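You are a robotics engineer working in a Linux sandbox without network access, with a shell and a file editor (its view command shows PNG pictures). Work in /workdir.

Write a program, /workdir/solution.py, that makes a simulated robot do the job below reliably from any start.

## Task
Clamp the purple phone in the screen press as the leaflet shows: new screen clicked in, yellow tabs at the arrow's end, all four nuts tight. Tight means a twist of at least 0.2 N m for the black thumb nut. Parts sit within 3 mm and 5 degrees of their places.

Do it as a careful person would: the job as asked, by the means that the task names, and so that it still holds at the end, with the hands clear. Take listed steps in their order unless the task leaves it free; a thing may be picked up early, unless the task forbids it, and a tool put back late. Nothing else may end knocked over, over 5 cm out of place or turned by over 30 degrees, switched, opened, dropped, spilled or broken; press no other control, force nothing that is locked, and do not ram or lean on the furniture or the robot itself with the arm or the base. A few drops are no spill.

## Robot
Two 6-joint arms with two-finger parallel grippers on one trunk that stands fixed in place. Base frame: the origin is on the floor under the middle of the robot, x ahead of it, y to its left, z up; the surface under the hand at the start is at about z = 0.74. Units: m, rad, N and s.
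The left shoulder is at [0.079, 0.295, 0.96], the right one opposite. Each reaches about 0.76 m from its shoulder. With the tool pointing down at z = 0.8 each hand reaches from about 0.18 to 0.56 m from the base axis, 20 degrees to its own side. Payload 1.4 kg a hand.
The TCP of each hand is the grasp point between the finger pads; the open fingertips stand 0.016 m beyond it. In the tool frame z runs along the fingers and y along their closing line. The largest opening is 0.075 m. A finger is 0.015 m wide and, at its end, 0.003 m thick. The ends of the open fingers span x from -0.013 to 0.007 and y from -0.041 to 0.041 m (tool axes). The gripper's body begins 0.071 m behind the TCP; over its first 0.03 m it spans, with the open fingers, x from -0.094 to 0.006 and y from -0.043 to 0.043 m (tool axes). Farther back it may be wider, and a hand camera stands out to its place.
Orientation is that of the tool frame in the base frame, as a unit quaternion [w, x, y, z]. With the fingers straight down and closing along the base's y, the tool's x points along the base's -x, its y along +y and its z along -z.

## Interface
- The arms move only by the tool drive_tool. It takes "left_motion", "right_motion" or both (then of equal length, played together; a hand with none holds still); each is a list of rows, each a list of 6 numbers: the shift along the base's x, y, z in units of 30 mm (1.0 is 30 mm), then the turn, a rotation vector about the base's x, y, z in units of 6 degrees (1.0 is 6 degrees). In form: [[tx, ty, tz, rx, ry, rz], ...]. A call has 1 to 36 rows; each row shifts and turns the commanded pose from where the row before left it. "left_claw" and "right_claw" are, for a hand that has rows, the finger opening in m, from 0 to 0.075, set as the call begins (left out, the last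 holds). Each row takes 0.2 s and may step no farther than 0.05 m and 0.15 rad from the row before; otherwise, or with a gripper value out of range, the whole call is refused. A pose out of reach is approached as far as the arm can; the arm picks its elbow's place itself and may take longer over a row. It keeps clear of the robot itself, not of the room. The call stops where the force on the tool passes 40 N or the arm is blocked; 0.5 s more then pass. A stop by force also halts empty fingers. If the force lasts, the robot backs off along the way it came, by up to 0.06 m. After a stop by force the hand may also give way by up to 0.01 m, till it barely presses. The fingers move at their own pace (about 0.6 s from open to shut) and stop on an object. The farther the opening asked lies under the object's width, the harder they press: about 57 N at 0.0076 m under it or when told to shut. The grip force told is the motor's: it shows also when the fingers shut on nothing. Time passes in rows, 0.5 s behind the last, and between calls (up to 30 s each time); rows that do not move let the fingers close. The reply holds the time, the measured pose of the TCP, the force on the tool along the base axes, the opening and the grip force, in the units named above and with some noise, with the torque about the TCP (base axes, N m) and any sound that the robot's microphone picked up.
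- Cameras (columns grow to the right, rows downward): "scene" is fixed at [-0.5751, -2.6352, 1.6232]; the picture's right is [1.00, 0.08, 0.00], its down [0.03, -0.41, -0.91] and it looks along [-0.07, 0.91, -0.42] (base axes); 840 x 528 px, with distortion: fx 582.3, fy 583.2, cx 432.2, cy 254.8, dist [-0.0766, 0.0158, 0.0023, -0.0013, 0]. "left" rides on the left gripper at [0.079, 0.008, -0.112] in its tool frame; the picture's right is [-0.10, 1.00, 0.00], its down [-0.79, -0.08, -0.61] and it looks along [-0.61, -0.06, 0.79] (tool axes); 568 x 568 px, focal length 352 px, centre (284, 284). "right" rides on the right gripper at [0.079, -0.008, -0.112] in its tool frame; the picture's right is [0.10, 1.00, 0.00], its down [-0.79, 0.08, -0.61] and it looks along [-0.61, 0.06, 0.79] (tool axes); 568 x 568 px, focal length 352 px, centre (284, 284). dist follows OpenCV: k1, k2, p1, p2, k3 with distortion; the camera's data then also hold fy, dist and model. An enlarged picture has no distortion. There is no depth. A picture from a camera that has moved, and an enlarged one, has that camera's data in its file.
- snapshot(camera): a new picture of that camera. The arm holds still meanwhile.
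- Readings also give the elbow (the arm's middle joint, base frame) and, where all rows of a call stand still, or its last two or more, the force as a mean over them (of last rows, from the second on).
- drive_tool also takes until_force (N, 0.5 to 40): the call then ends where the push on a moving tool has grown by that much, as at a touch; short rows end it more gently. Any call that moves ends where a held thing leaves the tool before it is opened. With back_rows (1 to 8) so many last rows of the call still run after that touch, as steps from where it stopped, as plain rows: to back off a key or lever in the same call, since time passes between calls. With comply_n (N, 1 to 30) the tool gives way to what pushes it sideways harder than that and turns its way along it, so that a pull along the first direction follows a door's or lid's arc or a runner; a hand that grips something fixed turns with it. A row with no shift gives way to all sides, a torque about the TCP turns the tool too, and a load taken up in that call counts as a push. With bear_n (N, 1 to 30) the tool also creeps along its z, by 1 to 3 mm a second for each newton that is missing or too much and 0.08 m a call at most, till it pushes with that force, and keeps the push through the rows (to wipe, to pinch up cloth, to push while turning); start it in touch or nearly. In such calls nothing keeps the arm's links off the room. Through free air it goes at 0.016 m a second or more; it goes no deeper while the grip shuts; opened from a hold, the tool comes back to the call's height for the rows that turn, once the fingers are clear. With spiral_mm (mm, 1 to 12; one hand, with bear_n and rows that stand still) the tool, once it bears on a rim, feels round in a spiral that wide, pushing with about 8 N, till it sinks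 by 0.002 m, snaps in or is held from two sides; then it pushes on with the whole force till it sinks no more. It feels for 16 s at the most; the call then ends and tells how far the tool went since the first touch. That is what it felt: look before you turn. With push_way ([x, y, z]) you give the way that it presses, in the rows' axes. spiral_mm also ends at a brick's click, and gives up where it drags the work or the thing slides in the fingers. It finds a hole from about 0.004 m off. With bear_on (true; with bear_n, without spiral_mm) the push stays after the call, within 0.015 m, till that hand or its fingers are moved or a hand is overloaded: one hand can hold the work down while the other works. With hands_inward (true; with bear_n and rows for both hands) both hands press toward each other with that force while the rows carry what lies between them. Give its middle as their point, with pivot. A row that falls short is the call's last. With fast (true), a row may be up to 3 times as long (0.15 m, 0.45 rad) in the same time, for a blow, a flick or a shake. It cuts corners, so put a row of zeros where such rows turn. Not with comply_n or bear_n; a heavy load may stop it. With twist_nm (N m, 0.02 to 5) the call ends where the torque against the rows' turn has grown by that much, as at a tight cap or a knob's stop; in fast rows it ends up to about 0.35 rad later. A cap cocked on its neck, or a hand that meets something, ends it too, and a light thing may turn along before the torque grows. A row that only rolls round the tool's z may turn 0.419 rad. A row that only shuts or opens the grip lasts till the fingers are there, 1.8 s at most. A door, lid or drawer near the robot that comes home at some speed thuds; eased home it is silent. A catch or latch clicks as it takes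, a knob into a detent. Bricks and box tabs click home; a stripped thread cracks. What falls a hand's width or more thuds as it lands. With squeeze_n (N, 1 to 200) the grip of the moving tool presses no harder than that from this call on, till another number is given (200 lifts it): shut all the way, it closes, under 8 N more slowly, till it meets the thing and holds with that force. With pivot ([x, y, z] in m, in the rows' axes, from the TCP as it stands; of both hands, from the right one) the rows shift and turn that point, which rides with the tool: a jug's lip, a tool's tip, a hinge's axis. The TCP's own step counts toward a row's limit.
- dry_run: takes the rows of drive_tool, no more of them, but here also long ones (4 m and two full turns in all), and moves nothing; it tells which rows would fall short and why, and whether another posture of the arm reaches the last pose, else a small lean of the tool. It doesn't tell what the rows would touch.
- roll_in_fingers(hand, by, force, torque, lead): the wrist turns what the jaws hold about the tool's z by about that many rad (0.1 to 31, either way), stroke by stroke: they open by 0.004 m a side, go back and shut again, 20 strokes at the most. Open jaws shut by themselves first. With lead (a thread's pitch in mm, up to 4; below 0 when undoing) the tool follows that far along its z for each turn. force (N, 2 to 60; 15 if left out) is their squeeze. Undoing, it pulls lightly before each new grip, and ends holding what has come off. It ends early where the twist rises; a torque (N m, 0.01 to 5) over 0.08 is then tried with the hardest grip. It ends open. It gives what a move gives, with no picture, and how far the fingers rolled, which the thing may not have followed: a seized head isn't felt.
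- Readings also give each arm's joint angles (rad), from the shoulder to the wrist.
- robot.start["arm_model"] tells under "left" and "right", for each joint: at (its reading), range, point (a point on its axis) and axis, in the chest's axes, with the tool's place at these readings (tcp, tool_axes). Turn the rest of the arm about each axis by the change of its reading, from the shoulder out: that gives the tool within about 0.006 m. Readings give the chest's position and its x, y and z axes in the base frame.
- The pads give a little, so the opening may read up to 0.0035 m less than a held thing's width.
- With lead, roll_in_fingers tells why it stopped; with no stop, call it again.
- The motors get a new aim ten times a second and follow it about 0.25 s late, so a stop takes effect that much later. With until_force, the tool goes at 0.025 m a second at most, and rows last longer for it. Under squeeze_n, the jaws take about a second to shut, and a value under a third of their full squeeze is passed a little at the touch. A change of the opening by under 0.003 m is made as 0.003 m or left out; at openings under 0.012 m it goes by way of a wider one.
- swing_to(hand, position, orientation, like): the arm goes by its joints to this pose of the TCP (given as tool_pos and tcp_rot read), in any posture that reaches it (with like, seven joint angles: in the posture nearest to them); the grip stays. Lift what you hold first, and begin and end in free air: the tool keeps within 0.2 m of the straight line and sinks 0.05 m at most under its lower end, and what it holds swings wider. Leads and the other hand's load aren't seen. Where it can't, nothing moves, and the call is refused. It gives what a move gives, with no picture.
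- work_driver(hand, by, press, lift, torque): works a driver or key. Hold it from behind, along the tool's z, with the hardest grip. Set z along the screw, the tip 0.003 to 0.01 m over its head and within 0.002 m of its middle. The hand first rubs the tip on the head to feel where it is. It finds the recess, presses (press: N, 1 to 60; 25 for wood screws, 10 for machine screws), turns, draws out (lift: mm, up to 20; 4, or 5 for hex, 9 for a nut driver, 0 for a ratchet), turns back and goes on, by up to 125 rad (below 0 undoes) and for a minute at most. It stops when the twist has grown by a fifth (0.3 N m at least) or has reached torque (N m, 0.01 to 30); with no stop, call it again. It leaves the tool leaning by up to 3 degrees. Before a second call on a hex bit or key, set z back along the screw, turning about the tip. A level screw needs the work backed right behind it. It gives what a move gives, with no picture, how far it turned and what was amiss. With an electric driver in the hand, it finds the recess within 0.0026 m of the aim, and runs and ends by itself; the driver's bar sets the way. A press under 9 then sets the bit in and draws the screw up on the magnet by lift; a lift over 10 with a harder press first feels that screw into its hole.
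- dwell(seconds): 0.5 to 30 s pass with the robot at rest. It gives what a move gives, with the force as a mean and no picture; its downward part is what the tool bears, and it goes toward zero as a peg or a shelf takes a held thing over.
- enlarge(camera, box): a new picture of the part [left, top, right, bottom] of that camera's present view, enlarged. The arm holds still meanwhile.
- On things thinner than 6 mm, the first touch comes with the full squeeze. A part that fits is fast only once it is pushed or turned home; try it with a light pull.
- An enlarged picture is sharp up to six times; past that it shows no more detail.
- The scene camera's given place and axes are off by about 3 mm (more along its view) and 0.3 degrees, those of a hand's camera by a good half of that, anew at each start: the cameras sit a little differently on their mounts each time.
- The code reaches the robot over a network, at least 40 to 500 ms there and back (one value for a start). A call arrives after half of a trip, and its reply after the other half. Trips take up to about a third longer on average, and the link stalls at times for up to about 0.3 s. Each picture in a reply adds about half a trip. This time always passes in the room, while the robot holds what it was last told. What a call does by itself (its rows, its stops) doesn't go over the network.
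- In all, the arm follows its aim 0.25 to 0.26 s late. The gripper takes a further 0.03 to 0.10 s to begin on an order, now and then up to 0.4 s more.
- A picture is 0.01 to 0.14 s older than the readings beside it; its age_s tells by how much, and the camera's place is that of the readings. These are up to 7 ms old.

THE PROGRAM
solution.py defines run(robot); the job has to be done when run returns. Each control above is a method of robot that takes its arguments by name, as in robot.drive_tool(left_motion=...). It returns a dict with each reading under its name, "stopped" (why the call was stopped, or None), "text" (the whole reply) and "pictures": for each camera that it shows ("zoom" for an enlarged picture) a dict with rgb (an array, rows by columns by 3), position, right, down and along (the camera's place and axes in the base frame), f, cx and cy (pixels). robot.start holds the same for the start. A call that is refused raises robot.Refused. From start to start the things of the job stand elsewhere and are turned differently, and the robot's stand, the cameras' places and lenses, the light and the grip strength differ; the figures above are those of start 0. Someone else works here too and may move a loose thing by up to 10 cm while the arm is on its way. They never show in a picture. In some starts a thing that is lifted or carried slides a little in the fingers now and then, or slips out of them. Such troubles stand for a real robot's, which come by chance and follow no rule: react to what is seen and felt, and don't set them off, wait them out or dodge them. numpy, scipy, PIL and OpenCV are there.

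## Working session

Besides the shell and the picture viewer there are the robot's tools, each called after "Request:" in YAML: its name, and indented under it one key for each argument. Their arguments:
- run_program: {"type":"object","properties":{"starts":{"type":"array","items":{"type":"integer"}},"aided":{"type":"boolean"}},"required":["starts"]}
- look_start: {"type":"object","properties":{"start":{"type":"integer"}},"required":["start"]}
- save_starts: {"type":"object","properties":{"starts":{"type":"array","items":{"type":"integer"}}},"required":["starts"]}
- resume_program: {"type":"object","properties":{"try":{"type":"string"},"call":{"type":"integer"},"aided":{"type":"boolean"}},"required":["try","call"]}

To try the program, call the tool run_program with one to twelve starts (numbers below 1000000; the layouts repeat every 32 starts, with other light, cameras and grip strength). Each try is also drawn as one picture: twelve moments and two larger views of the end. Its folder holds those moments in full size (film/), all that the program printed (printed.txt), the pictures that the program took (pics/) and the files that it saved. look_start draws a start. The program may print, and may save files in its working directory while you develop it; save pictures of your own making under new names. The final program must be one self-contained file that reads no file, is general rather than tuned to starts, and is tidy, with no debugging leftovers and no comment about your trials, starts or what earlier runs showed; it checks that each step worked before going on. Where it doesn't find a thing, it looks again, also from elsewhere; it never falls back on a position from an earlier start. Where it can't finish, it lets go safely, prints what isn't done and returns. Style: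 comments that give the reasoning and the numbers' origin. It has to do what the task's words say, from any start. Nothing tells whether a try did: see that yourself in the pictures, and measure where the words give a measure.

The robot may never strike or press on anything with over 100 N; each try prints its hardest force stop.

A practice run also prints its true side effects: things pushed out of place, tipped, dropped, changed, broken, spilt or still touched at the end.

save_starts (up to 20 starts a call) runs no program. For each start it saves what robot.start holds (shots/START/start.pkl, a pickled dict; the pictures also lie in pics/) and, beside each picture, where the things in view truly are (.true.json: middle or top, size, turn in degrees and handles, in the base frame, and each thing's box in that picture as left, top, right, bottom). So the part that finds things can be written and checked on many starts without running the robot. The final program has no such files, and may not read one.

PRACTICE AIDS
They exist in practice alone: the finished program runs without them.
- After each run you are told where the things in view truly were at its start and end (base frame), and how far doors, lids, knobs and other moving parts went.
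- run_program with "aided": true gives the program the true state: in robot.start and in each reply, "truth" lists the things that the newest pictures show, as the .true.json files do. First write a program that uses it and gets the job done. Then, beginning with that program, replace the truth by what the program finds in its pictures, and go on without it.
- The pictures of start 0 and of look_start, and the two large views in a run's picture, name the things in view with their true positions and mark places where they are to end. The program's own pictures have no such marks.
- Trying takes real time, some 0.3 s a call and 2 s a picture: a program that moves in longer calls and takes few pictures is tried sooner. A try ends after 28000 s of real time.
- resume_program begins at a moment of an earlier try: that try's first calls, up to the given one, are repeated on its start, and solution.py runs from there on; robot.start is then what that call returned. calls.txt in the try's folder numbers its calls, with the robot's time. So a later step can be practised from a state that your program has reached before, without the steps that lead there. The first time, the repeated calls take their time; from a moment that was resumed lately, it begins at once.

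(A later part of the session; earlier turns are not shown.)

```bash
cd /workdir/dev/src; cat 30_vision.py 40_arm.py
```

```text
# ---------------------------------------------------------------- fitting shapes to a picture

def nominal_mount(hand):
    """The hand camera in the tool frame (x right, y down, z along its view), from the robot's data."""
    s = SIDE[hand]
    mount = shift(0.079, 0.0078 * s, -0.1123)
    mount[:3, :3] = Rotation.from_matrix([[-0.0973 * s, -0.7870, -0.6092],
                                          [0.9953, -0.0769 * s, -0.0595 * s],
                                          [0.0, -0.6120, 0.7908]]).as_matrix()
    return mount


def soft(x):
    return 0.5 + 0.5 * np.tanh(x)


def membership(rgb, colour):
    """How far (0 to 1) white-balanced pixels have the colour; ratios, so that shade doesn't count."""
    r, g, b = rgb[..., 0], rgb[..., 1], rgb[..., 2]
    level = np.maximum(np.maximum(r, g), b) + 12
    if colour == "blue":
        return soft(((b - np.maximum(r, 0.5 * (r + g))) / level - 0.25) / 0.15) * soft((b - g) / level / 0.1 + 0.5)
    if colour == "red":
        return soft(((r - np.maximum(g, b)) / level - 0.25) / 0.15)
    if colour == "yellow":
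        return soft(((np.minimum(r, g) - b) / level - 0.27) / 0.12)
    if colour == "unpurple":
        return -membership(rgb, "purple")
    if colour == "purple":
        return soft(((np.minimum(r, b) - g) / level - 0.06) / 0.06)
    green = soft(((g - 0.5 * (r + b)) / level - 0.09) / 0.06) * soft((g - r) / level / 0.05 - 1)
    if colour == "green":
        return green
    if colour == "grey":
        return 1 - green
    if colour == "steel":
        return np.log(rgb.min(-1) + 8) / 1.5
    brightness = np.log(rgb.mean(-1) + 8) / 1.5
    if colour == "silver":
        # The plate is a few per cent bluer than the white rests.
        return brightness + 4 * np.clip((b - g) / level, -0.1, 0.07)
    return -brightness


class Body:
    """A shape at a pose."""

    def __init__(self, kind, pose, pieces=None):
        self.kind, self.pose = kind, pose
        self.pieces = pieces or SHAPES[kind]
        self.support = 0.0   # share of the visible outline that the last fit found
        self.samples = 0
        self.ends_known = kind not in TWO_WAY
        self.on = None       # the body that it is seated on

    @property
    def merit(self):
        """Above zero where the last fit found the body: half of its outline, and enough of that."""
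        return self.support - 0.5 if self.samples >= 12 else -1.0


class View:
    """One hand-camera picture, with the tool pose it is believed to be taken from."""

    def __init__(self, picture, tool, mount, fingers, gain=(1.0, 1.0, 1.0)):
        self.rgb = picture["rgb"].astype(np.float32) * np.float32(gain)
        self.f = picture["f"]
        self.centre = np.array([picture["cx"], picture["cy"]]) - 0.5
        self.size = np.array(self.rgb.shape[1::-1])
        self.tool, self.mount, self.fingers = tool, mount, fingers[:-1]

    @property
    def camera(self):
        return self.tool @ self.mount

    def project(self, points):
        local = apply(inv(self.camera), points)
        return self.centre + self.f * local[..., :2] / np.maximum(local[..., 2:], 0.005)

    def rays(self, pixels):
        local = np.concatenate([(pixels - self.centre) / self.f, np.ones_like(pixels[..., :1])], -1)
        return local @ self.camera[:3, :3].T

    def on_level(self, pixels, z):
        rays, eye = self.rays(np.asarray(pixels, float)), self.camera[:3, 3]
        return eye + rays * ((z - eye[2]) / np.minimum(rays[..., 2:], -1e-3))

    def sees(self, pixels, border=0):
        return np.all((pixels >= border) & (pixels < self.size - 1 - border), axis=-1)

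    def silhouette(self, pieces, pose):
        mask = np.zeros(self.rgb.shape[:2], np.uint8)
        for piece in pieces:
            if not piece.mark:
                hull = cv2.convexHull(np.clip(self.project(apply(pose, piece.points)), -9e3, 9e3).astype(np.float32))
                cv2.fillConvexPoly(mask, (hull * 8).astype(np.int32), 1, shift=3)
        return mask


def ray_entry(planes, eye, rays, margin=0.0):
    """Where (in units of the rays) they enter a convex solid, or infinity where they miss it."""
    along = rays @ planes[:, :3].T
    along = np.where(np.abs(along) < 1e-12, 1e-12, along)
    t = -(planes[:, :3] @ eye + planes[:, 3] - margin) / along
    enter, leave = np.where(along < 0, t, -9e9).max(1), np.where(along > 0, t, 9e9).min(1)
    return np.where((enter < leave) & (leave > 0), enter, np.inf)


def outline(view, body, scene, spacing=5.0):
    """Points (body frame) on the body's visible outlines, their outward picture normals and pieces."""
    eye = view.camera[:3, 3]
    points, normals, owners = [], [], []
    for index, piece in enumerate(body.pieces):
        world = apply(body.pose, piece.points)
        if piece.colour is None or apply(inv(view.camera), world)[:, 2].min() < 0.02:
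            continue
        sight = eye - world[0]
        if piece.mark and piece.mark * sight @ body.pose[:3, 2] < 0.2 * norm(sight):
            continue
        pixels = view.project(world)
        order = cv2.convexHull(pixels.astype(np.float32), returnPoints=False)[:, 0]
        order = np.r_[order, order[0]]
        sides = np.diff(pixels[order], axis=0)
        lengths = np.maximum(np.hypot(*sides.T), 1e-6)
        ends = np.r_[0, np.cumsum(lengths)]
        at = np.arange(0.5, ends[-1] / spacing) * spacing
        side = np.clip(np.searchsorted(ends, at) - 1, 0, len(sides) - 1)
        part = ((at - ends[side]) / lengths[side])[:, None]
        points.append(piece.points[order[side]] * (1 - part) + piece.points[order[side + 1]] * part)
        normals.append(sides[side][:, ::-1] * [1, -1] / lengths[side, None])
        owners.append(np.full(len(at), index))
    if not points:
        return np.zeros((0, 3)), np.zeros((0, 2)), np.zeros(0, int)
    points, normals, owners = np.vstack(points), np.vstack(normals), np.concatenate(owners)
    world = apply(body.pose, points)
    pixels = view.project(world)
    keep = view.sees(pixels, 4)
    points, normals, owners, world, pixels = (a[keep] for a in (points, normals, owners, world, pixels))
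    colours = np.array([piece.colour or "" for piece in body.pieces])[owners]
    solid = np.array([not piece.mark for piece in body.pieces])[owners]
    beside = view.rays(pixels + 2 * normals)
    keep = np.ones(len(points), bool)
    others = [other for other in scene if other is not body]
    if body.kind != "fingers":
        others.append(Body("fingers", view.tool, view.fingers))
    for other in [body] + others:
        back = inv(other.pose)
        local_eye, sight, past = apply(back, eye), (world - eye) @ back[:3, :3].T, beside @ back[:3, :3].T
        # Things that are known less exactly than the body's own pieces hide a little more.
        margin = 0.0 if other is body else 0.8 * MM
        for index, piece in enumerate(other.pieces):
            if piece.mark or not may_overlap(view, other, piece, pixels):
                continue
            foreign = ~((other is body) & (owners == index))
            keep &= ~(foreign & (ray_entry(piece.planes, local_eye, sight, margin) < 0.995))
            alike = foreign & solid & (colours == piece.colour)
            if alike.any():
                keep &= ~(alike & np.isfinite(ray_entry(piece.planes, local_eye, past, margin)))
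    return points[keep], normals[keep], owners[keep]


def may_overlap(view, body, piece, pixels):
    if not len(pixels):
        return False
    corners = view.project(apply(body.pose, piece.points))
    return np.all(corners.min(0) < pixels.max(0) + 20) and np.all(corners.max(0) > pixels.min(0) - 20)


def find_edges(view, pixels, normals, colours, reach):
    """For each outline point, the offset (px) to the edge where its colour ends, and the edge's strength."""
    steps = np.arange(-reach - 4, reach + 4.1, 0.5)
    profile = 0
    for aside in (-1.2, 0, 1.2):
        grid = (pixels + aside * normals[:, ::-1] * [1, -1])[:, None] + steps[:, None] * normals[:, None]
        profile = profile + cv2.remap(view.rgb, grid.astype(np.float32), None, cv2.INTER_LINEAR,
                                      borderMode=cv2.BORDER_REPLICATE) / 3
    inside = np.zeros(profile.shape[:2])
    for colour in set(colours):
        inside[colours == colour] = membership(profile[colours == colour], colour)
    drop = -gaussian_filter1d(inside, 1.6, axis=1, order=1, mode="nearest") * 5
    score = drop * (1 - 0.5 * (steps / reach) ** 2) * (np.abs(steps) <= reach)
    best = np.clip(score.argmax(1), 8, len(steps) - 9)
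    rows = np.arange(len(best))[:, None]
    # Ratios shift an edge towards its darker side; the plain colour step close by has no such bias.
    near = best[:, None] + np.arange(-3, 4)
    change = profile[rows[:, 0], best + 4] - profile[rows[:, 0], best - 4]
    slope = np.einsum("nkc,nc->nk", gaussian_filter1d(profile, 1.4, axis=1, order=1)[rows, near], change)
    peak = np.clip(slope.argmax(1), 1, 5)
    left, mid, right = (slope[rows[:, 0], peak + k] for k in (-1, 0, 1))
    fine = np.clip(0.5 * (left - right) / np.minimum(left - 2 * mid + right, -1e-6), -1, 1)
    return steps[best] + 0.5 * (peak - 3 + fine), drop[rows[:, 0], best]


def measure(view, body, scene, reach):
    points, normals, owners = outline(view, body, scene)
    if len(points) < 6:
        return None
    pixels = view.project(apply(body.pose, points))
    offsets, strength = find_edges(view, pixels, normals, np.array([body.pieces[i].colour for i in owners]), reach)
    return points, normals, pixels + offsets[:, None] * normals, np.clip((strength - 0.03) / 0.08, 0, 1), owners


def residuals(view, body, found):
    """Distances (px) of the outline from the found edges, and how they change with each point's place."""
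    points, normals, targets = found[:3]
    world = apply(body.pose, points)
    local = apply(inv(view.camera), world)
    gradient = np.c_[normals, -(normals * local[:, :2]).sum(1) / local[:, 2]] * view.f / local[:, 2:]
    return ((view.project(world) - targets) * normals).sum(1), gradient @ view.camera[:3, :3].T, world


def spread(*sigmas):
    return np.diag(np.concatenate(sigmas) ** 2)


def fit(view, bodies, covariance, scene=(), reaches=(10, 5, 2.5), guesses=None):
    """Move the bodies and the tool till the outlines lie on the picture's edges.

    covariance is the prior for their steps (the tool's last); the posterior is returned.
    guesses gives some bodies a pose to start the search from."""
    scene = list(bodies) + [other for other in scene if other not in bodies]
    prior, size = np.linalg.inv(covariance), len(covariance)
    first = [body.pose for body in bodies] + [view.tool]
    for body in bodies:
        body.pose = (guesses or {}).get(body, body.pose)
    for reach in reaches:
        found = [measure(view, body, scene, reach) for body in bodies]
        for scale in (0.6 * reach, 0.4 * reach, 0.3 * reach, 0.25 * reach):
            now = [body.pose for body in bodies] + [view.tool]
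            matrix = prior.copy()
            vector = -prior @ np.concatenate([between(a, b) for a, b in zip(first, now)])
            for k, (body, edges) in enumerate(zip(bodies, found)):
                if edges is None:
                    continue
                error, gradient, world = residuals(view, body, edges)
                jacobian = np.zeros((len(error), size))
                jacobian[:, 6 * k:6 * k + 6] = np.c_[gradient, np.cross(world - body.pose[:3, 3], gradient)]
                jacobian[:, -6:] = -np.c_[gradient, np.cross(world - view.tool[:3, 3], gradient)]
                # Neighbouring points share their errors, so each counts as if it were good to 1 px only.
                weight = edges[3] / (1 + (error / scale) ** 2) ** 2 / max(1.0, scale)
                matrix += jacobian.T @ (weight[:, None] * jacobian)
                vector -= jacobian.T @ (weight * error)
            step = np.linalg.solve(matrix, vector).reshape(-1, 6)
            for body, change in zip(bodies, step):
                body.pose = moved(body.pose, change)
            view.tool = moved(view.tool, step[-1])
    for body, edges in zip(bodies, found):
        body.samples, body.support = 0, 0.0
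        if edges is not None:
            close = np.abs(residuals(view, body, edges)[0]) < max(1.0, view.f / 700)
            body.samples, body.support = len(close), float(np.mean(close * edges[3]))
    return np.linalg.inv(matrix)


# ---------------------------------------------------------------- the arms

class Trouble(Exception):
    """A step did not work."""


class Lost(Trouble):
    """A thing is not where the map has it."""

    def __init__(self, body):
        super().__init__(f"lost sight of the {body.kind}")
        self.body = body


class Ears:
    """The robot, listened to at every call: the screen snaps as it goes home and pops if it comes out."""

    def __init__(self, robot):
        self.robot, self.start, self.clicked = robot, robot.start, False

    def __getattr__(self, control):
        def call(**arguments):
            try:
                reply = getattr(self.robot, control)(**arguments)
            except self.robot.Refused as refusal:
                raise Trouble(f"{control} was refused: {refusal}") from refusal
            for sound in re.findall("snap|pop", " ".join(re.findall("heard:.*", reply["text"]))):
                self.clicked = sound == "snap"
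            return reply
        return call


# What parts the true tool pose from the read one, as one sigma each: joint offsets, bending per N m
# at three joints, the stand's place; then what changes with every move: joint play and a remainder.
ERROR_SIGMA = np.r_[np.array([1, 1.5, 1.5, 3, 3, 3]) * DEG, np.full(3, 0.1 * DEG), np.full(3, 2 * MM),
                    np.full(6, 0.12 * DEG), np.full(3, 0.3 * MM)]
PASSING = slice(12, 21)
OPEN = 0.075
PAD_GIVE = 0.4 * MM   # a held thing is about this much wider than the opening reads
TOUCH = 8.0           # N; after a shake, friction alone shows as up to 4 N upward
# Joint friction holds the arm up to 0.25 degrees (wrist: 0.4) off its aim; a fading shake frees it.
SHAKE = np.array([0.3, 0.3, -0.3, 0.85, 0.85, 1.0]) * DEG


class Arm:
    """One arm. Poses given to its moves are true ones; the error model turns them into aims."""

    def __init__(self, robot, hand, world):
        self.robot, self.hand, self.world = robot, hand, world
        self.reply = robot.start
        self.aim = self.reading
        self.errors = np.zeros(len(ERROR_SIGMA))
        self.mount = nominal_mount(hand)
        self.calibrated = False
        self.gain = np.ones(3)
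        self.held = None      # the body in the fingers
        self.in_hand = None   # its pose in the tool frame
        self.hold_seen = False
        self.hold_width = 0.0
        world.enter(self, ERROR_SIGMA)

    @property
    def reading(self):
        w, x, y, z = self.reply[self.hand + "_tcp_rot"]
        pose = shift(*self.reply[self.hand + "_tool_pos"])
        pose[:3, :3] = Rotation.from_quat([x, y, z, w]).as_matrix()
        return pose

    @property
    def width(self):
        return self.reply[self.hand + "_grip_width"]

    @property
    def tool(self):
        return self.truly(self.reading)

    def bending(self, q, errors):
        bend = errors[:6] + errors[12:18]
        bend[1:4] += errors[6:9] * gravity_torques(self.hand, q)
        return bend

    def truly(self, reading, errors=None):
        errors = self.errors if errors is None else errors
        q = inverse(self.hand, reading)
        return (shift(*(errors[9:12] + errors[18:])) @ forward(self.hand, q + self.bending(q, errors))
                @ inv(forward(self.hand, q)) @ reading)

    def joints_for(self, pose):
        q = inverse(self.hand, shift(*-(self.errors[9:12] + self.errors[18:])) @ pose)
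        return q - self.bending(q, self.errors)

    def aim_for(self, pose):
        """The reading that goes with a true pose; beyond reach, with the nearest pose on the stretched arm."""
        q = self.joints_for(pose)
        return forward(self.hand, q + max(0.0, STRETCHED + 0.1 - q[2]) * np.array([0, -0.49, 1, -0.51, 0, 0]))

    def room_at(self, pose):
        return room(self.joints_for(pose))

    def sensitivity(self):
        """How the true tool pose changes with each error."""
        reading = self.reading
        tool = self.truly(reading)
        return np.array([between(tool, self.truly(reading, self.errors + 1e-5 * unit)) / 1e-5
                         for unit in np.eye(len(self.errors))]).T

    def drive(self, aims, opening=None, **options):
        """Send the aim through these read poses; false if the robot stopped or fell short."""
        rows, last = [], self.aim
        for aim in aims:
            step = between(last, aim)
            count = int(max(norm(step[:3]) / 0.045, norm(step[3:]) / 0.14)) + 1
            rows += [[float(v) for v in np.r_[step[:3] / 0.03, step[3:] / (6 * DEG)] / count]] * count
            last = aim
        if opening is not None:
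            options[self.hand + "_claw"] = float(np.clip(opening, 0, OPEN))
        start, complete = self.aim, True
        for first in range(0, len(rows), 36):
            self.reply = self.robot.drive_tool(**{self.hand + "_motion": rows[first:first + 36]}, **options)
            if self.reply["stopped"] or "short by" in self.reply["text"]:
                complete = False
                break
        # After a stop the robot has put its aim to where the tool is.
        self.aim = last if complete else self.reading
        self.world.forget(self, 0.0 if max(norm(between(start, aim)) for aim in aims) > 0.05 else 0.7)
        if self.held:
            self.held.pose = self.tool @ self.in_hand
            if self.width < self.hold_width - 0.005 or "left the tool" in (self.reply["stopped"] or ""):
                body, self.held = self.held, None
                raise Lost(body)
        return complete

    def line(self, pose, pace=0.02):
        """Aims along the straight line to a true pose, one for each pace (m) or 0.1 rad."""
        start = self.truly(self.aim)
        step = between(start, pose)
        count = int(max(norm(step[:3]) / pace, norm(step[3:]) / 0.1)) + 1
        return [self.aim_for(moved(start, step * k / count)) for k in range(1, count + 1)]

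    def shaken(self, aims, strength=1.5):
        """The aims with a fading shake on them, which ends at the last one."""
        aims = aims + aims[-1:] * max(5, 10 - len(aims))
        fade = np.minimum(1, np.arange(len(aims), 0, -1) / 10) * (-1) ** np.arange(len(aims))
        return [forward(self.hand, inverse(self.hand, aim) + SHAKE * strength * k)
                for aim, k in zip(aims, fade)] + aims[-1:]

    def glide(self, pose, pace=0.02, opening=None):
        return self.drive(self.line(pose, pace), opening)

    def settle(self, pose, within=0.7 * MM, tries=3):
        """Bring the tool to a pose in free air, taking out friction and the sag under a load.
        False if something holds it up."""
        for _ in range(tries):
            self.drive(self.shaken(self.line(pose, 0.01)))
            error = between(self.aim, self.reading)
            if self.reply["stopped"] or self.reply[self.hand + "_force"][2] > TOUCH:
                return False
            if norm(error[:3]) + 0.03 * norm(error[3:]) < within:
                break
            self.aim = moved(self.aim, 0.6 * error)
        return True

    def within_reach(self, pose):
        """The pose, leaned outward about the TCP as far as it takes to reach it."""
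        outward = pose[:3, 3] - swivel_axis(self.hand)
        axis = np.cross(outward, UP) / norm(outward[:2])
        tried = [moved(pose, np.r_[0, 0, 0, axis * angle * DEG]) for angle in range(0, 30, 2)]
        return next((lean for lean in tried if self.room_at(lean) > 0.02), max(tried, key=self.room_at))

    def require(self, complete):
        """A move through free air may fall short a little, but nothing should stop it."""
        if not complete and self.reply["stopped"]:
            raise Trouble(f"the {self.hand} arm was stopped: {self.reply['stopped']}")

    def grip(self, opening, force=None, rows=2):
        self.drive([self.aim] * rows, opening, **({} if force is None else {"squeeze_n": force}))

    def view_of(self, picture, wide=True):
        if wide:
            self.gain = white_balance(picture["rgb"], self.gain)
        fingers = hand_shape(round(self.width + (PAD_GIVE if self.held else 0), 4))
        return View(picture, self.tool, self.mount, fingers, self.gain)

    def look(self, at=None, radius=None):
        """A picture; enlarged to the ball round a point, if one is given."""
        if at is None:
            return self.view_of(self.robot.snapshot(camera=self.hand)["pictures"][self.hand])
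        wide = self.robot.start["pictures"][self.hand]
        size = wide["rgb"].shape[0]
        local = apply(inv(self.tool @ self.mount), at)
        half = int(np.clip(wide["f"] * radius / local[2], size / 10, size / 2))
        u, v = np.clip([wide["cx"], wide["cy"]] + wide["f"] * local[:2] / local[2], half, size - half).astype(int)
        box = [int(u - half), int(v - half), int(u + half), int(v + half)]
        return self.view_of(self.robot.enlarge(camera=self.hand, box=box)["pictures"]["zoom"], wide=False)
```

```bash
cd /workdir/dev/src; cat 50_world.py 55_find.py 57_map.py
```

```text
# ---------------------------------------------------------------- the map

FIXED = np.full(6, 1e-6)


def lever(rider, body):
    """The matrix that takes a small step of the body to that of a thing fixed on it."""
    matrix = np.eye(6)
    matrix[:3, 3:] = np.cross(rider.pose[:3, 3] - body.pose[:3, 3], np.eye(3))
    return matrix


class World:
    """The bodies and both arms' errors, estimated together (a Kalman filter): the same level things,
    seen from many postures, tell how far each arm truly is from its readings."""

    def __init__(self):
        self.bodies = []
        self.slots = {}
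        self.covariance = np.zeros((0, 0))

    def enter(self, thing, sigma, on=None):
        """Take a thing in, or forget what was known of it beyond sigma. On another body, it rides with that."""
        if thing not in self.slots:
            self.slots[thing] = np.arange(len(sigma)) + len(self.covariance)
            self.covariance = np.pad(self.covariance, (0, len(sigma)))
        slot = self.slots[thing]
        link = np.zeros((len(slot), len(self.covariance)))
        if on:
            link[:, self.slots[on]] = lever(thing, on)
        self.covariance[slot, :] = link @ self.covariance
        self.covariance[:, slot] = self.covariance @ link.T
        self.covariance[slot, slot] += np.square(sigma)
        if isinstance(thing, Body):
            thing.on = on
            self.bodies += [thing] * (thing not in self.bodies)

    def blur(self, body, sigma):
        """The body, and what rides on it, may have moved by about sigma."""
        link = np.zeros((len(self.covariance), 6))
        for other in [body] + self.riders(body):
            link[self.slots[other]] = lever(other, body) * sigma
        self.covariance += link @ link.T

    def riders(self, body):
        return [other for other in self.bodies if other.on is body]

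    def forget(self, arm, kept):
        """A move has shaken the joints' play anew."""
        slot = self.slots[arm][PASSING]
        arm.errors[PASSING] *= kept
        self.covariance[slot, :] *= kept
        self.covariance[:, slot] *= kept
        self.covariance[slot, slot] += (1 - kept ** 2) * ERROR_SIGMA[PASSING] ** 2

    def of_kind(self, kind):
        return [body for body in self.bodies if body.kind == kind]

    def selection(self, arm, bodies):
        """The matrix that takes the filter's state to steps of the bodies and of the tool."""
        matrix = np.zeros((6 * len(bodies) + 6, len(self.covariance)))
        for k, body in enumerate(bodies):
            matrix[6 * k + np.arange(6), self.slots[body]] = 1
        matrix[-6:, self.slots[arm]] = arm.sensitivity()
        return matrix

    def tool_covariance(self, arm):
        matrix = self.selection(arm, [])
        return matrix @ self.covariance @ matrix.T

    def observe(self, arm, view, bodies, reaches=(10, 5, 2.5), guesses=None):
        """Fit the bodies to a picture just taken and learn from those that are really there."""
        while bodies:
            view.tool = arm.tool
            before = [body.pose for body in bodies] + [view.tool]
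            matrix = self.selection(arm, bodies)
            prior = matrix @ self.covariance @ matrix.T + 1e-11 * np.eye(len(matrix))
            posterior = fit(view, bodies, prior, self.bodies, reaches, guesses)
            step = np.concatenate([between(a, b) for a, b in zip(before, [body.pose for body in bodies] + [view.tool])])
            for body, pose in zip(bodies, before):
                body.pose = pose
            worst = min(bodies, key=lambda body: body.merit)
            if worst.merit < 0:
                bodies = [body for body in bodies if body is not worst]
                continue
            gain = np.linalg.solve(prior, matrix @ self.covariance).T
            self.covariance = self.covariance - gain @ (prior - posterior) @ gain.T
            self.covariance = (self.covariance + self.covariance.T) / 2
            change = gain @ step
            for thing, slot in self.slots.items():
                if isinstance(thing, Arm):
                    thing.errors += change[slot]
                else:
                    thing.pose = moved(thing.pose, change[slot])
            break
        view.tool = arm.tool
        if arm.held:
            arm.held.pose = view.tool @ arm.in_hand
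        return bodies


# ---------------------------------------------------------------- finding things anywhere in a picture

MAT = np.array([112.0, 157.0, 140.0])   # the green mat's colour where the rests come out neutral
REST_TOP, RAIL_TOP = 5.0, 12.0
# For each kind: the colour of its patch, and the height (mm) at which it lies at first.
LOOKS = {"base": ("red", 0), "phone": ("purple", RAIL_TOP), "screen": ("dark", RAIL_TOP), "pad": ("yellow", RAIL_TOP),
         "bar": ("red", RAIL_TOP), "stop": ("blue", 0), "plate": ("silver", RAIL_TOP)}


def white_balance(rgb, last):
    mat = membership(rgb.astype(np.float32), "green") > 0.7
    return MAT / np.median(rgb[mat], axis=0) if mat.sum() > 8000 else last


def work_area(view):
    """Pixels that show the table within the arms' reach and are clear of the hand."""
    grid = np.stack(np.meshgrid(*map(np.arange, view.size)), -1)
    ground = view.on_level(grid, TABLE)
    hand = cv2.dilate(view.silhouette(view.fingers, view.tool), np.ones((3, 3)), iterations=int(view.f / 90))
    return (ground[..., 0] > 0.13) & (ground[..., 0] < 0.76) & (np.abs(ground[..., 1]) < 0.72) & (hand == 0)


def patches(view, colour, area, thinnest=1):
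    """The filled patches of a colour, as masks, without spurs thinner than so many pixels."""
    smooth = cv2.GaussianBlur(view.rgb, (0, 0), 1.2 if colour == "silver" else 0.7)
    top, tint = smooth.max(-1), (smooth[..., 2] - smooth[..., 1]) / (smooth.max(-1) + 12)
    if colour == "silver":
        masks = [(tint > least) & (tint < 0.15) & (top > 150) for least in (0.005, 0.02, 0.035)]
    elif colour == "dark":
        # Shadows are nearly as dark, so several limits are tried.
        masks = [(top < most) & (top - smooth.min(-1) < 30) for most in (32, 42, 56, 75, 105)]
    else:
        masks = [membership(smooth, colour) > 0.5]
    for mask in masks:
        mask = cv2.morphologyEx((mask & area).astype(np.uint8), cv2.MORPH_CLOSE, np.ones((3, 3)),
                                iterations=3 if colour in ("purple", "red") else 1)
        mask = cv2.morphologyEx(mask, cv2.MORPH_OPEN, np.ones((thinnest, thinnest)))
        for contour in cv2.findContours(mask, cv2.RETR_EXTERNAL, cv2.CHAIN_APPROX_SIMPLE)[0]:
            if colour != "blue":
                contour = cv2.convexHull(contour)
            if cv2.contourArea(contour) > 120:
                patch = cv2.drawContours(np.zeros_like(mask), [contour], -1, 1, -1)
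                # Only the phone is a ring of its colour; inside it are a dark and a pale part.
                if colour == "purple" or mask[patch > 0].mean() > 0.75:
                    yield patch


def middle(mask):
    moments = cv2.moments(mask, True)
    return np.array([moments["m10"], moments["m01"]]) / max(moments["m00"], 1)


def lay_on(view, patch, pieces, pose):
    """Slide a pose along the table till its silhouette lies on the patch; gives their overlap too."""
    z = apply(pose, pieces[0].points)[:, 2].mean()
    aim = view.on_level(middle(patch), z)
    pose = shift(*(aim - apply(pose, pieces[0].points).mean(0))) @ pose
    mask = view.silhouette(pieces, pose)
    if mask.any():
        pose = shift(*(aim - view.on_level(middle(mask), z))) @ pose
        mask = view.silhouette(pieces, pose)
    return cv2.countNonZero(mask & patch) / cv2.countNonZero(mask | patch), pose


def yellow_end(view, body):
    """How yellow the place of the body's tab or arrow is, less the place it would have if turned round."""
    mark = next(piece for piece in body.pieces if piece.mark and piece.colour == "yellow")
    inner = mark.points.mean(0) + 0.4 * (mark.points - mark.points.mean(0))
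    shades = []
    for pose in (body.pose, body.pose @ rot_z(np.pi)):
        pixels = view.project(apply(pose, inner))
        u, v = np.rint(pixels[view.sees(pixels)]).astype(int).T
        shades.append(membership(view.rgb[v, u], "yellow").sum() / len(inner))
    return shades[0] - shades[1]


def detect(view, kind, tool_covariance, area, astray=False):
    """Bodies of a kind that the picture shows, placed as seen from the tool's believed pose.
    One that has gone astray may lean, and lie anywhere from the mat up to the top of the stack."""
    colour = LOOKS[kind][0]
    levels = TABLE + np.array([0, 12, 25, 40, 55] if astray else [LOOKS[kind][1]]) * MM
    doubt = np.r_[0.02, 0.02, 0.008 if astray else 0.001, np.array([8, 8, 15] if astray else [0.3, 0.3, 15]) * DEG]
    pieces = SHAPES[kind][:3 if kind == "stop" else 1]
    length = np.ptp(pieces[0].points, axis=0).max()
    tool, found = view.tool, []
    if kind in ("screen", "plate"):
        # The open phone is dark inside and has a pale frame.
        for patch in patches(view, "purple", area):
            area = area & (patch == 0) if patch.sum() > 1500 else area
    for patch in patches(view, colour, area):
        rim = view.on_level(cv2.findContours(patch, cv2.RETR_EXTERNAL, cv2.CHAIN_APPROX_SIMPLE)[0][0][:, 0],
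                            levels[0] + 0.01)
        _, sides, angle = cv2.minAreaRect((rim[:, :2] / MM).astype(np.float32))
        if not 0.75 < max(sides) * MM / length < 1.6:
            continue
        along = (angle + 90 * (sides[1] > sides[0])) * DEG
        turns = np.arange(0, 360, 10) if kind == "stop" else (-8, -4, 0, 4, 8)
        tried = sorted((lay_on(view, patch, pieces, flat(0, 0, z, along + turn * DEG))
                        for turn, z in product(turns, levels)), key=lambda item: -item[0])
        # A stop seen from its back looks much like one turned round, so both ways are fitted.
        tried = tried[:1] + [item for item in tried if item[1][:3, 0] @ tried[0][1][:3, 0] < -0.8][:1]
        fitted = []
        for overlap, pose in tried:
            if overlap > 0.62:
                body = Body(kind, pose)
                covariance = spread(doubt, np.zeros(6))
                covariance[6:, 6:] = tool_covariance + 1e-10 * np.eye(6)
                fit(view, [body], covariance, reaches=(12, 8, 5, 3, 2.5)[not astray:])
                body.pose, view.tool = tool @ inv(view.tool) @ body.pose, tool
                fitted.append(body)
        body = max(fitted, key=lambda body: body.merit, default=None)
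        if body is None or body.merit < 0.1 or any(norm((body.pose - old.pose)[:2, 3]) < 0.015 for old in found):
            continue
        shape = view.silhouette(pieces, body.pose)
        if area[shape > 0].mean() < 0.85 or not view.sees(view.project(apply(body.pose, pieces[0].points)), -8).all():
            continue
        if kind in ("base", "phone", "screen"):
            vote = yellow_end(view, body)
            body.ends_known = abs(vote) > 0.4
            body.pose = body.pose @ rot_z(np.pi * (vote < 0))
        found.append(body)
    return found


def dark_spots(view):
    """Dark patches of a nut's size (17 by 26 to 29 by 31 mm across the line of sight), with their places."""
    eye, found = view.camera[:3, 3], []
    thinnest = int(view.f * 0.002 / (eye[2] - TABLE)) * 2 + 1
    for patch in patches(view, "dark", work_area(view), thinnest):
        place = view.on_level(middle(patch), TABLE + 0.01)
        rays = view.rays(cv2.findContours(patch, cv2.RETR_EXTERNAL, cv2.CHAIN_APPROX_SIMPLE)[0][0][:, 0])
        rim = rays / np.linalg.norm(rays, axis=1, keepdims=True) * norm(place - eye)
        across = np.linalg.svd([place - eye])[2][1:]
        sides = cv2.minAreaRect((rim @ across.T / MM).astype(np.float32))[1]
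        fresh = all(cv2.countNonZero(patch ^ old) > 0.1 * cv2.countNonZero(old) for old in found)
        if min(sides) > 13 and 22 < max(sides) < 38 and fresh:
            found.append(patch)
            yield place, patch


def nut_poses(ground):
    """The ways a nut can lie: upright, upside down, on its rim, and leaning on collar and rim or on an edge."""
    ways = [(0, 0), (180, 0)] + list(product((25, 45, 68, 90), range(0, 360, 20)))
    for tilt, heading in ways:
        pose = rot_z(heading * DEG) @ rot_y(tilt * DEG)
        low = min(apply(pose, piece.points)[:, 2].min() for piece in SHAPES["nut"])
        yield raised(pose, ground - low)


def fit_nut(view, patch, scene):
    """The nut that explains a dark patch best; upright unless another way fits clearly better.
    It lies on the mat or on a rest, and its apparent size tells which."""
    laid = [lay_on(view, patch, SHAPES["nut"][:2], pose) for pose in nut_poses(TABLE + REST_TOP / 2 * MM)]
    tool, fitted = view.tool, []
    for index, (_, pose) in enumerate(laid[:2] + sorted(laid[2:], key=lambda item: -item[0])[:4]):
        nut = Body("nut", pose)
        sigma = np.array([5, 5, 2.5]) * MM, np.array([1, 1, 0.1] if index < 2 else [12, 12, 12]) * DEG
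        fit(view, [nut], spread(*sigma, FIXED), scene, np.array([5, 3, 2]) * view.f / 500)
        view.tool = tool
        if index >= 2 and tilt_of(nut.pose) < 12 * DEG:
            continue
        fitted.append((nut.merit + (0.08 if index == 0 else 0), nut))
    return max(fitted, key=lambda item: item[0])[1]


# A thing that lies level on a known surface: its place and turn are open, the rest is all but known.
LYING = np.r_[0.05, 0.05, 0.3 * MM, np.array([0.15, 0.15, 20]) * DEG]
ASTRAY = np.r_[0.05, 0.05, 0.01, np.array([8, 8, 20]) * DEG]
SINGLE = ("base", "phone", "screen", "pad")
# Sightings nearer than this (m) are of the same thing; the bars lie only 55 mm apart.
SAME = {"bar": 0.027, "stop": 0.04}


def levelled(pose, height):
    return flat(pose[0, 3], pose[1, 3], TABLE + height * MM, yaw_of(pose))


def turned_like(seen, pose):
    """Where a picture doesn't tell the two ends apart, they are taken to lie as in pose."""
    return seen.pose @ rot_z(np.pi * (not seen.ends_known and seen.pose[:3, 0] @ pose[:3, 0] < 0))


def register(world, arm, view, kinds, astray=False):
    """Put what a survey picture shows of these kinds on the map, or improve what is on it."""
    view.tool = arm.tool
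    area, guesses = work_area(view), {}
    for kind in kinds:
        for seen in detect(view, kind, world.tool_covariance(arm), area, astray):
            known = [body for body in world.of_kind(kind) if norm((body.pose - seen.pose)[:2, 3]) < SAME.get(kind, 0.06)
                     and turned_like(seen, body.pose)[:3, 0] @ body.pose[:3, 0] > 0.9]
            if not known and (seen.ends_known or kind in TWO_WAY):
                known = [Body(kind, seen.pose if astray else levelled(seen.pose, LOOKS[kind][1]))]
                world.enter(known[0], ASTRAY if astray else LYING)
            if known and not known[0].on:
                guesses[known[0]] = turned_like(seen, known[0].pose)
    return world.observe(arm, view, list(guesses), (4, 3, 2.5), guesses)


def register_nuts(world, view):
    """Put the dark spots that could be nuts on the map; how each one lies is seen later, from close by."""
    seen, seated = [], np.zeros(view.rgb.shape[:2], np.uint8)
    for body in world.bodies:
        if body.on and body.kind in ("nut", "screen", "phone"):
            seated |= view.silhouette(body.pieces, body.pose)
    for place, patch in dark_spots(view):
        if seated[patch > 0].mean() > 0.5:
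            continue
        known = [body for body in world.of_kind("nut") if norm(body.pose[:2, 3] - place[:2]) < 0.02 and not body.on]
        nut = known[0] if known else Body("nut", flat(*place[:2], TABLE, 0))
        others = [solid for body in world.bodies if body.kind != "nut" for solid in solids(body.pieces, body.pose)]
        if nut in seen or gap(solids(nut.pieces, raised(nut.pose, 0.005)), others, 0.001) < -0.006:
            continue
        if not known:
            world.enter(nut, LYING)
        nut.support = fit_nut(view, patch, world.bodies).support
        seen.append(nut)
    return seen


def light_behind_fingers(view):
    """Whether the black fingertips stand out all round."""
    tips = view.silhouette(view.fingers[::4], view.tool)
    hand = cv2.dilate(view.silhouette(view.fingers, view.tool), np.ones((3, 3)), iterations=6)
    behind = cv2.dilate(tips, np.ones((3, 3)), iterations=25) > hand
    return np.mean(view.rgb[behind].mean(-1) < 105) < 0.02


def near_edge(view):
    """x of the table's near edge; where the mat fills the picture to its top, it is a little nearer still."""
    rows, columns = np.nonzero((membership(view.rgb, "green") > 0.8) & (view.rgb[..., 1] > 110))
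    x = np.percentile(view.on_level(np.c_[columns, rows], TABLE)[:, 0], 1)
    return x - (0.035 if np.mean(rows < 5) > 0.005 else 0.005)
```

```bash
cd /workdir/dev/src; cat 60_plan.py
```

```text
# ---------------------------------------------------------------- choosing grips

# For each kind: the squeeze (N), the fingertips' height over its underside (mm), and the ways across it as
# (turn of the tool, width, x of the middle, farthest offset along it). The phone and the screen overhang
# what they lie on, so the tips may pass a little under them. Foam squashes, so the pad is held lightly.
GRIPS = {"stop": (30, 11.0, [(90, 21.4, -4.8, 10), (0, 68.0, -4.8, 0)]),
         "phone": (35, -0.5, [(0, 58.0, 0, 40)]),
         "screen": (15, -0.7, [(0, 54.1, 0, 40)]),
         "pad": (6, 0.5, [(0, 56.0, 0, 40)]),
         "plate": (50, 1.5, [(0, 57.0, 0, 40)]),
         "bar": (35, 1.5, [(0, 19.8, 0, 30)]),
         "nut": (25, 7.0, [])}
TIP_HALF_WIDTH = 5.0
ALIKE = np.repeat([0.03, 18 * DEG], 3)
LONGEST_STROKE = 200 * DEG
TAKE_SPARE, PUT_SPARE = 0.014, 0.007   # how much wider than a thing the jaws stand


class Grasp:
    """A tool pose in a body's frame. Jaws that come down askew (approach) turn the thing as they shut."""

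    def __init__(self, pose, width, cost, approach=None):
        self.pose, self.width, self.cost = pose, width, cost
        self.approach = pose if approach is None else approach
        self.before = round(min(OPEN, width + TAKE_SPARE), 4) if approach is None else OPEN
        self.after = round(min(OPEN, width + PUT_SPARE), 4)


@lru_cache(maxsize=None)
def side_grasps(kind):
    low, ways = GRIPS[kind][1:]
    found, body = [], solids(SHAPES[kind], np.eye(4))
    for (turn, width, centre, farthest), pitch, lean, skew in product(ways, range(-20, 51, 10), (0, -4, 4),
                                                                     (0, -10, 10, -20, 20)):
        height = low + TIP_HALF_WIDTH * abs(np.sin(pitch * DEG)) + width / 4 * abs(np.sin(lean * DEG))
        tool = pointing(0, pitch * DEG, lean * DEG) @ shift(z=-FINGERTIP * MM)
        askew = rot_z(skew * DEG) @ tool
        if skew and (kind == "stop" or gap(solids(hand_shape(OPEN), raised(askew, height * MM)), body, 0.01) < 0.002):
            continue
        for flip, offset in product((0, 180), [k for k in (0, -5, 5, -10, 10, -20, 20, -30, 30, -40, 40) if abs(k) <= farthest]):
            place = shift(centre * MM) @ rot_z((turn + flip) * DEG) @ shift(offset * MM, 0, height * MM)
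            cost = abs(pitch) / 15 + abs(offset) / 20 + abs(lean) + abs(skew) / 5 + 1.5 * (width > 65)
            found.append(Grasp(place @ tool, width * MM, cost, place @ askew if skew else None))
    return sorted(found, key=lambda grasp: grasp.cost)


def nut_grasp(turn, pitch, cost=0.0):
    """Across the nut's head, with the tips 5 to 7 mm past its middle. The pads' middle is 2 mm off the TCP."""
    middle, past = shift(z=(NUT_HEAD + NUT_TOP) / 2 * MM), GRIPS["nut"][1] - 2 * abs(np.sin(pitch))
    return Grasp(middle @ pointing(turn, pitch) @ shift(2 * MM, 0, (past - FINGERTIP) * MM), 0.025, cost)


def grasps(kind, pose):
    """The ways to hold a thing that lies at this pose, the plainest first."""
    if kind != "nut":
        return side_grasps(kind)
    # A leaning nut is held by the level line across its head.
    downhill = np.arctan2(-pose[2, 1], -pose[2, 0])
    leaning = 10 * DEG < tilt_of(pose) < 170 * DEG
    found = []
    for turn, pitch in product(downhill + np.array([0, np.pi]) if leaning else np.arange(0, 360, 15) * DEG,
                               np.arange(-180, 180, 5) * DEG):
        slant = np.pi - tilt_of(pose @ pointing(turn, pitch))
        if slant < 50 * DEG:
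            found.append(nut_grasp(turn, pitch, (abs(pitch) + slant) / (30 * DEG)))
    return sorted(found, key=lambda grasp: grasp.cost)


def headroom(arm, pose, lift):
    """Joint room at a pose and on the way straight up from it; the very top may be all but out of reach."""
    return min(arm.room_at(pose), arm.room_at(raised(pose, lift)) + 0.02)


def clearance(pose, opening, obstacles, enough=0.006):
    """Room round the hand. It is lifted by 4 mm, so that what the tips stand just above doesn't count."""
    hand = solids(hand_shape(opening), raised(pose, 0.004))
    return min(gap(hand, obstacles, enough), min(solid[2][2] for solid in hand[6::-1] + hand[-2:]) - TABLE)


def strain(arm, pose, opening, lift, obstacles):
    """What it costs to have the hand at this pose; infinite where it can't be there."""
    joints = headroom(arm, pose, lift)
    if joints < 0.025:
        return np.inf
    space = clearance(pose, opening, obstacles)
    if space < 0.002:
        return np.inf
    return max(0.0, 0.12 - joints) * 15 + max(0.0, 0.005 - space) / MM * 0.6


class FreeSpace:
    """Where the mat has been seen bare, on a 5 mm grid."""

    XS, YS = np.arange(0.15, 0.6, 0.005), np.arange(-0.35, 0.55, 0.005)

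    def __init__(self):
        self.points = np.stack(np.meshgrid(self.XS, self.YS, [TABLE], indexing="ij"), -1)[:, :, 0]
        self.bare = np.zeros(self.points.shape[:2], bool)

    def add(self, view):
        pixels = view.project(self.points)
        shown = view.sees(pixels)
        u, v = np.rint(pixels[shown]).astype(int).T
        self.bare[shown] |= membership(view.rgb[v, u], "green") > 0.5

    def distances(self, bodies):
        """For each cell, how far it is from anything but bare mat."""
        free = cv2.morphologyEx(self.bare.astype(np.uint8), cv2.MORPH_CLOSE, np.ones((2, 2)))
        for body in bodies:
            for corners, *_ in solids(body.pieces, body.pose):
                cells = (corners[:, 1::-1] - [self.YS[0], self.XS[0]]) / 0.005
                cv2.fillConvexPoly(free, cv2.convexHull(np.rint(cells).astype(np.int32)), 0)
        return cv2.distanceTransform(np.pad(free, 1), cv2.DIST_L2, 5)[1:-1, 1:-1] * 0.005

    def spots(self, kind, bodies, attitude=np.eye(4)):
        """(cost, pose) for places on the bare mat where a thing of this kind could lie so, the best first."""
        distances = self.distances(bodies)
        corners = apply(attitude, np.vstack([piece.points for piece in SHAPES[kind]]))
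        rim = corners[ConvexHull(corners[:, :2]).vertices]
        rim = np.vstack([rim + (np.roll(rim, 1, 0) - rim) * part for part in (0, 0.25, 0.5, 0.75)])
        footprint = np.unique(np.vstack([rim * part for part in (0, 0.33, 0.66, 1)]).round(3), axis=0)
        places = self.points[8:72:3, 36:150:3].reshape(-1, 3)
        found = []
        for yaw in np.arange(0, 360, 15) * DEG:
            cells = (places[:, None, :2] + apply(rot_z(yaw), footprint)[:, :2] - [self.XS[0], self.YS[0]]) / 0.005
            cells = np.clip(np.rint(cells).astype(int), 0, np.array(distances.shape) - 1)
            space = distances[cells[..., 0], cells[..., 1]].min(1)
            # Room round the thing counts most, then a place that both arms reach with ease.
            costs = np.maximum(0.0, 0.04 - space) * 60 + np.hypot(places[:, 0] - 0.34, places[:, 1] - 0.08) * 4
            found += [(costs[k], flat(*places[k, :2], TABLE - corners[:, 2].min(), yaw) @ attitude)
                      for k in np.flatnonzero(space > 0.012)]
        return sorted(found, key=lambda spot: spot[0])[:1500]


class Way:
    """One carry as planned: by which arm, with which grasp and to which of the targets."""

    def __init__(self, cost=np.inf, arm=None, grasp=None, index=None, target=None):
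        self.cost, self.arm, self.grasp, self.index, self.target = cost, arm, grasp, index, target


class Planner:
    """Plans carries of one kind of thing among given obstacles. Targets are (cost, pose), cheapest first.
    Tool poses like those that have failed cost extra."""

    def __init__(self, arms, kind, obstacles, failed=()):
        self.arms, self.kind, self.obstacles, self.failed, self.known = arms, kind, obstacles, failed, {}

    def strain(self, arm, pose, opening, lift):
        key = (arm.hand, opening, lift, np.rint(pose * 2e3).astype(int).tobytes())
            alike = sum(norm(between(pose, other) / ALIKE) < 1 for other in self.failed)
            self.known[key] = strain(arm, pose, opening, lift, self.obstacles) + 1.5 * alike

    def taking(self, arm, grasp, pose):
        return grasp.cost + self.strain(arm, pose @ grasp.approach, grasp.before, 0.015)

    def direct(self, start, targets, lift, limit=np.inf):
        best = Way(limit)
        for grasp, arm in product(grasps(self.kind, start), self.arms if targets else []):
            if grasp.cost + targets[0][0] >= best.cost:
                break
            taking = self.taking(arm, grasp, start)
            for index, (cost, target) in enumerate(targets):
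                if taking + cost >= best.cost:
                    break
                cost += taking + self.strain(arm, target @ grasp.pose, grasp.after, lift)
                if cost < best.cost:
                    best = Way(cost, arm, grasp, index, target)
        return best

    def endings(self, start, targets, lift, count=6):
        """The cheapest few (cost, arm, grasp) that serve at a target."""
        found = []
        for grasp, arm in product(grasps(self.kind, start), self.arms):
            if len(found) == count and grasp.cost >= found[-1][0]:
                break
            cost = min(cost + self.strain(arm, target @ grasp.pose, grasp.after, lift) for cost, target in targets)
            if np.isfinite(cost) and grasp.approach is grasp.pose:
                found = sorted(found + [(cost + grasp.cost, arm, grasp)], key=lambda item: item[0])[:count]
        return found

    def relayed(self, start, spots, targets, lift, limit=np.inf):
        """The first of two carries: to a spot from which the thing can be brought to a target."""
        endings, priced = self.endings(spots[0][1], targets, lift) if spots else [], []
        for cost, spot in spots if endings else []:
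            cost += min(ending - grasp.cost + self.taking(arm, grasp, spot) for ending, arm, grasp in endings)
            if cost < limit:
                priced.append((cost, spot))
            if len(priced) == 250:
                break
        return self.direct(start, sorted(priced, key=lambda spot: spot[0]), 0.015, limit)


class Stroke:
    """How a hand works a nut: with this grasp it turns from the yaw first down to last (nut's frame)."""

    def __init__(self, arm, grasp, first, last):
        self.arm, self.grasp, self.first, self.last = arm, grasp, first, last


def best_stroke(arms, seat, obstacles):
    """The longest stroke round a stud. Far ones are reached only with the hand pitched, which shortens it."""
    best, best_worth, step = None, 0.0, 5 * DEG
    for pitch, arm in product((0, 10, -10, 20, -20, 30, 35, 40, 45, 50), arms):
        grasp = nut_grasp(0.0, pitch * DEG)
        if LONGEST_STROKE - abs(pitch) * DEG <= best_worth:
            break
        # Counted from the yaw at which the roll joint is farthest out of its range.
        yaws = np.arctan2(*(swivel_axis(arm.hand) - seat[:3, 3])[1::-1]) - yaw_of(seat) + np.arange(72) * step
        poses = [seat @ rot_z(yaw) @ grasp.pose for yaw in yaws]
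        free = [headroom(arm, pose, 0.018) > 0.05 and clearance(pose, grasp.before, obstacles) > 0.005
                for pose in poses]
        edges = np.flatnonzero(np.diff(np.r_[0, free, 0])).reshape(-1, 2)
        for low, high in yaws[edges - [0, 1]]:
            length = min(high - low, LONGEST_STROKE)
            if length - abs(pitch) * DEG * min(1, length / np.pi) > best_worth:
                best_worth = length - abs(pitch) * DEG * min(1, length / np.pi)
                best = Stroke(arm, grasp, (high + low + length) / 2, (high + low - length) / 2)
    return best
```

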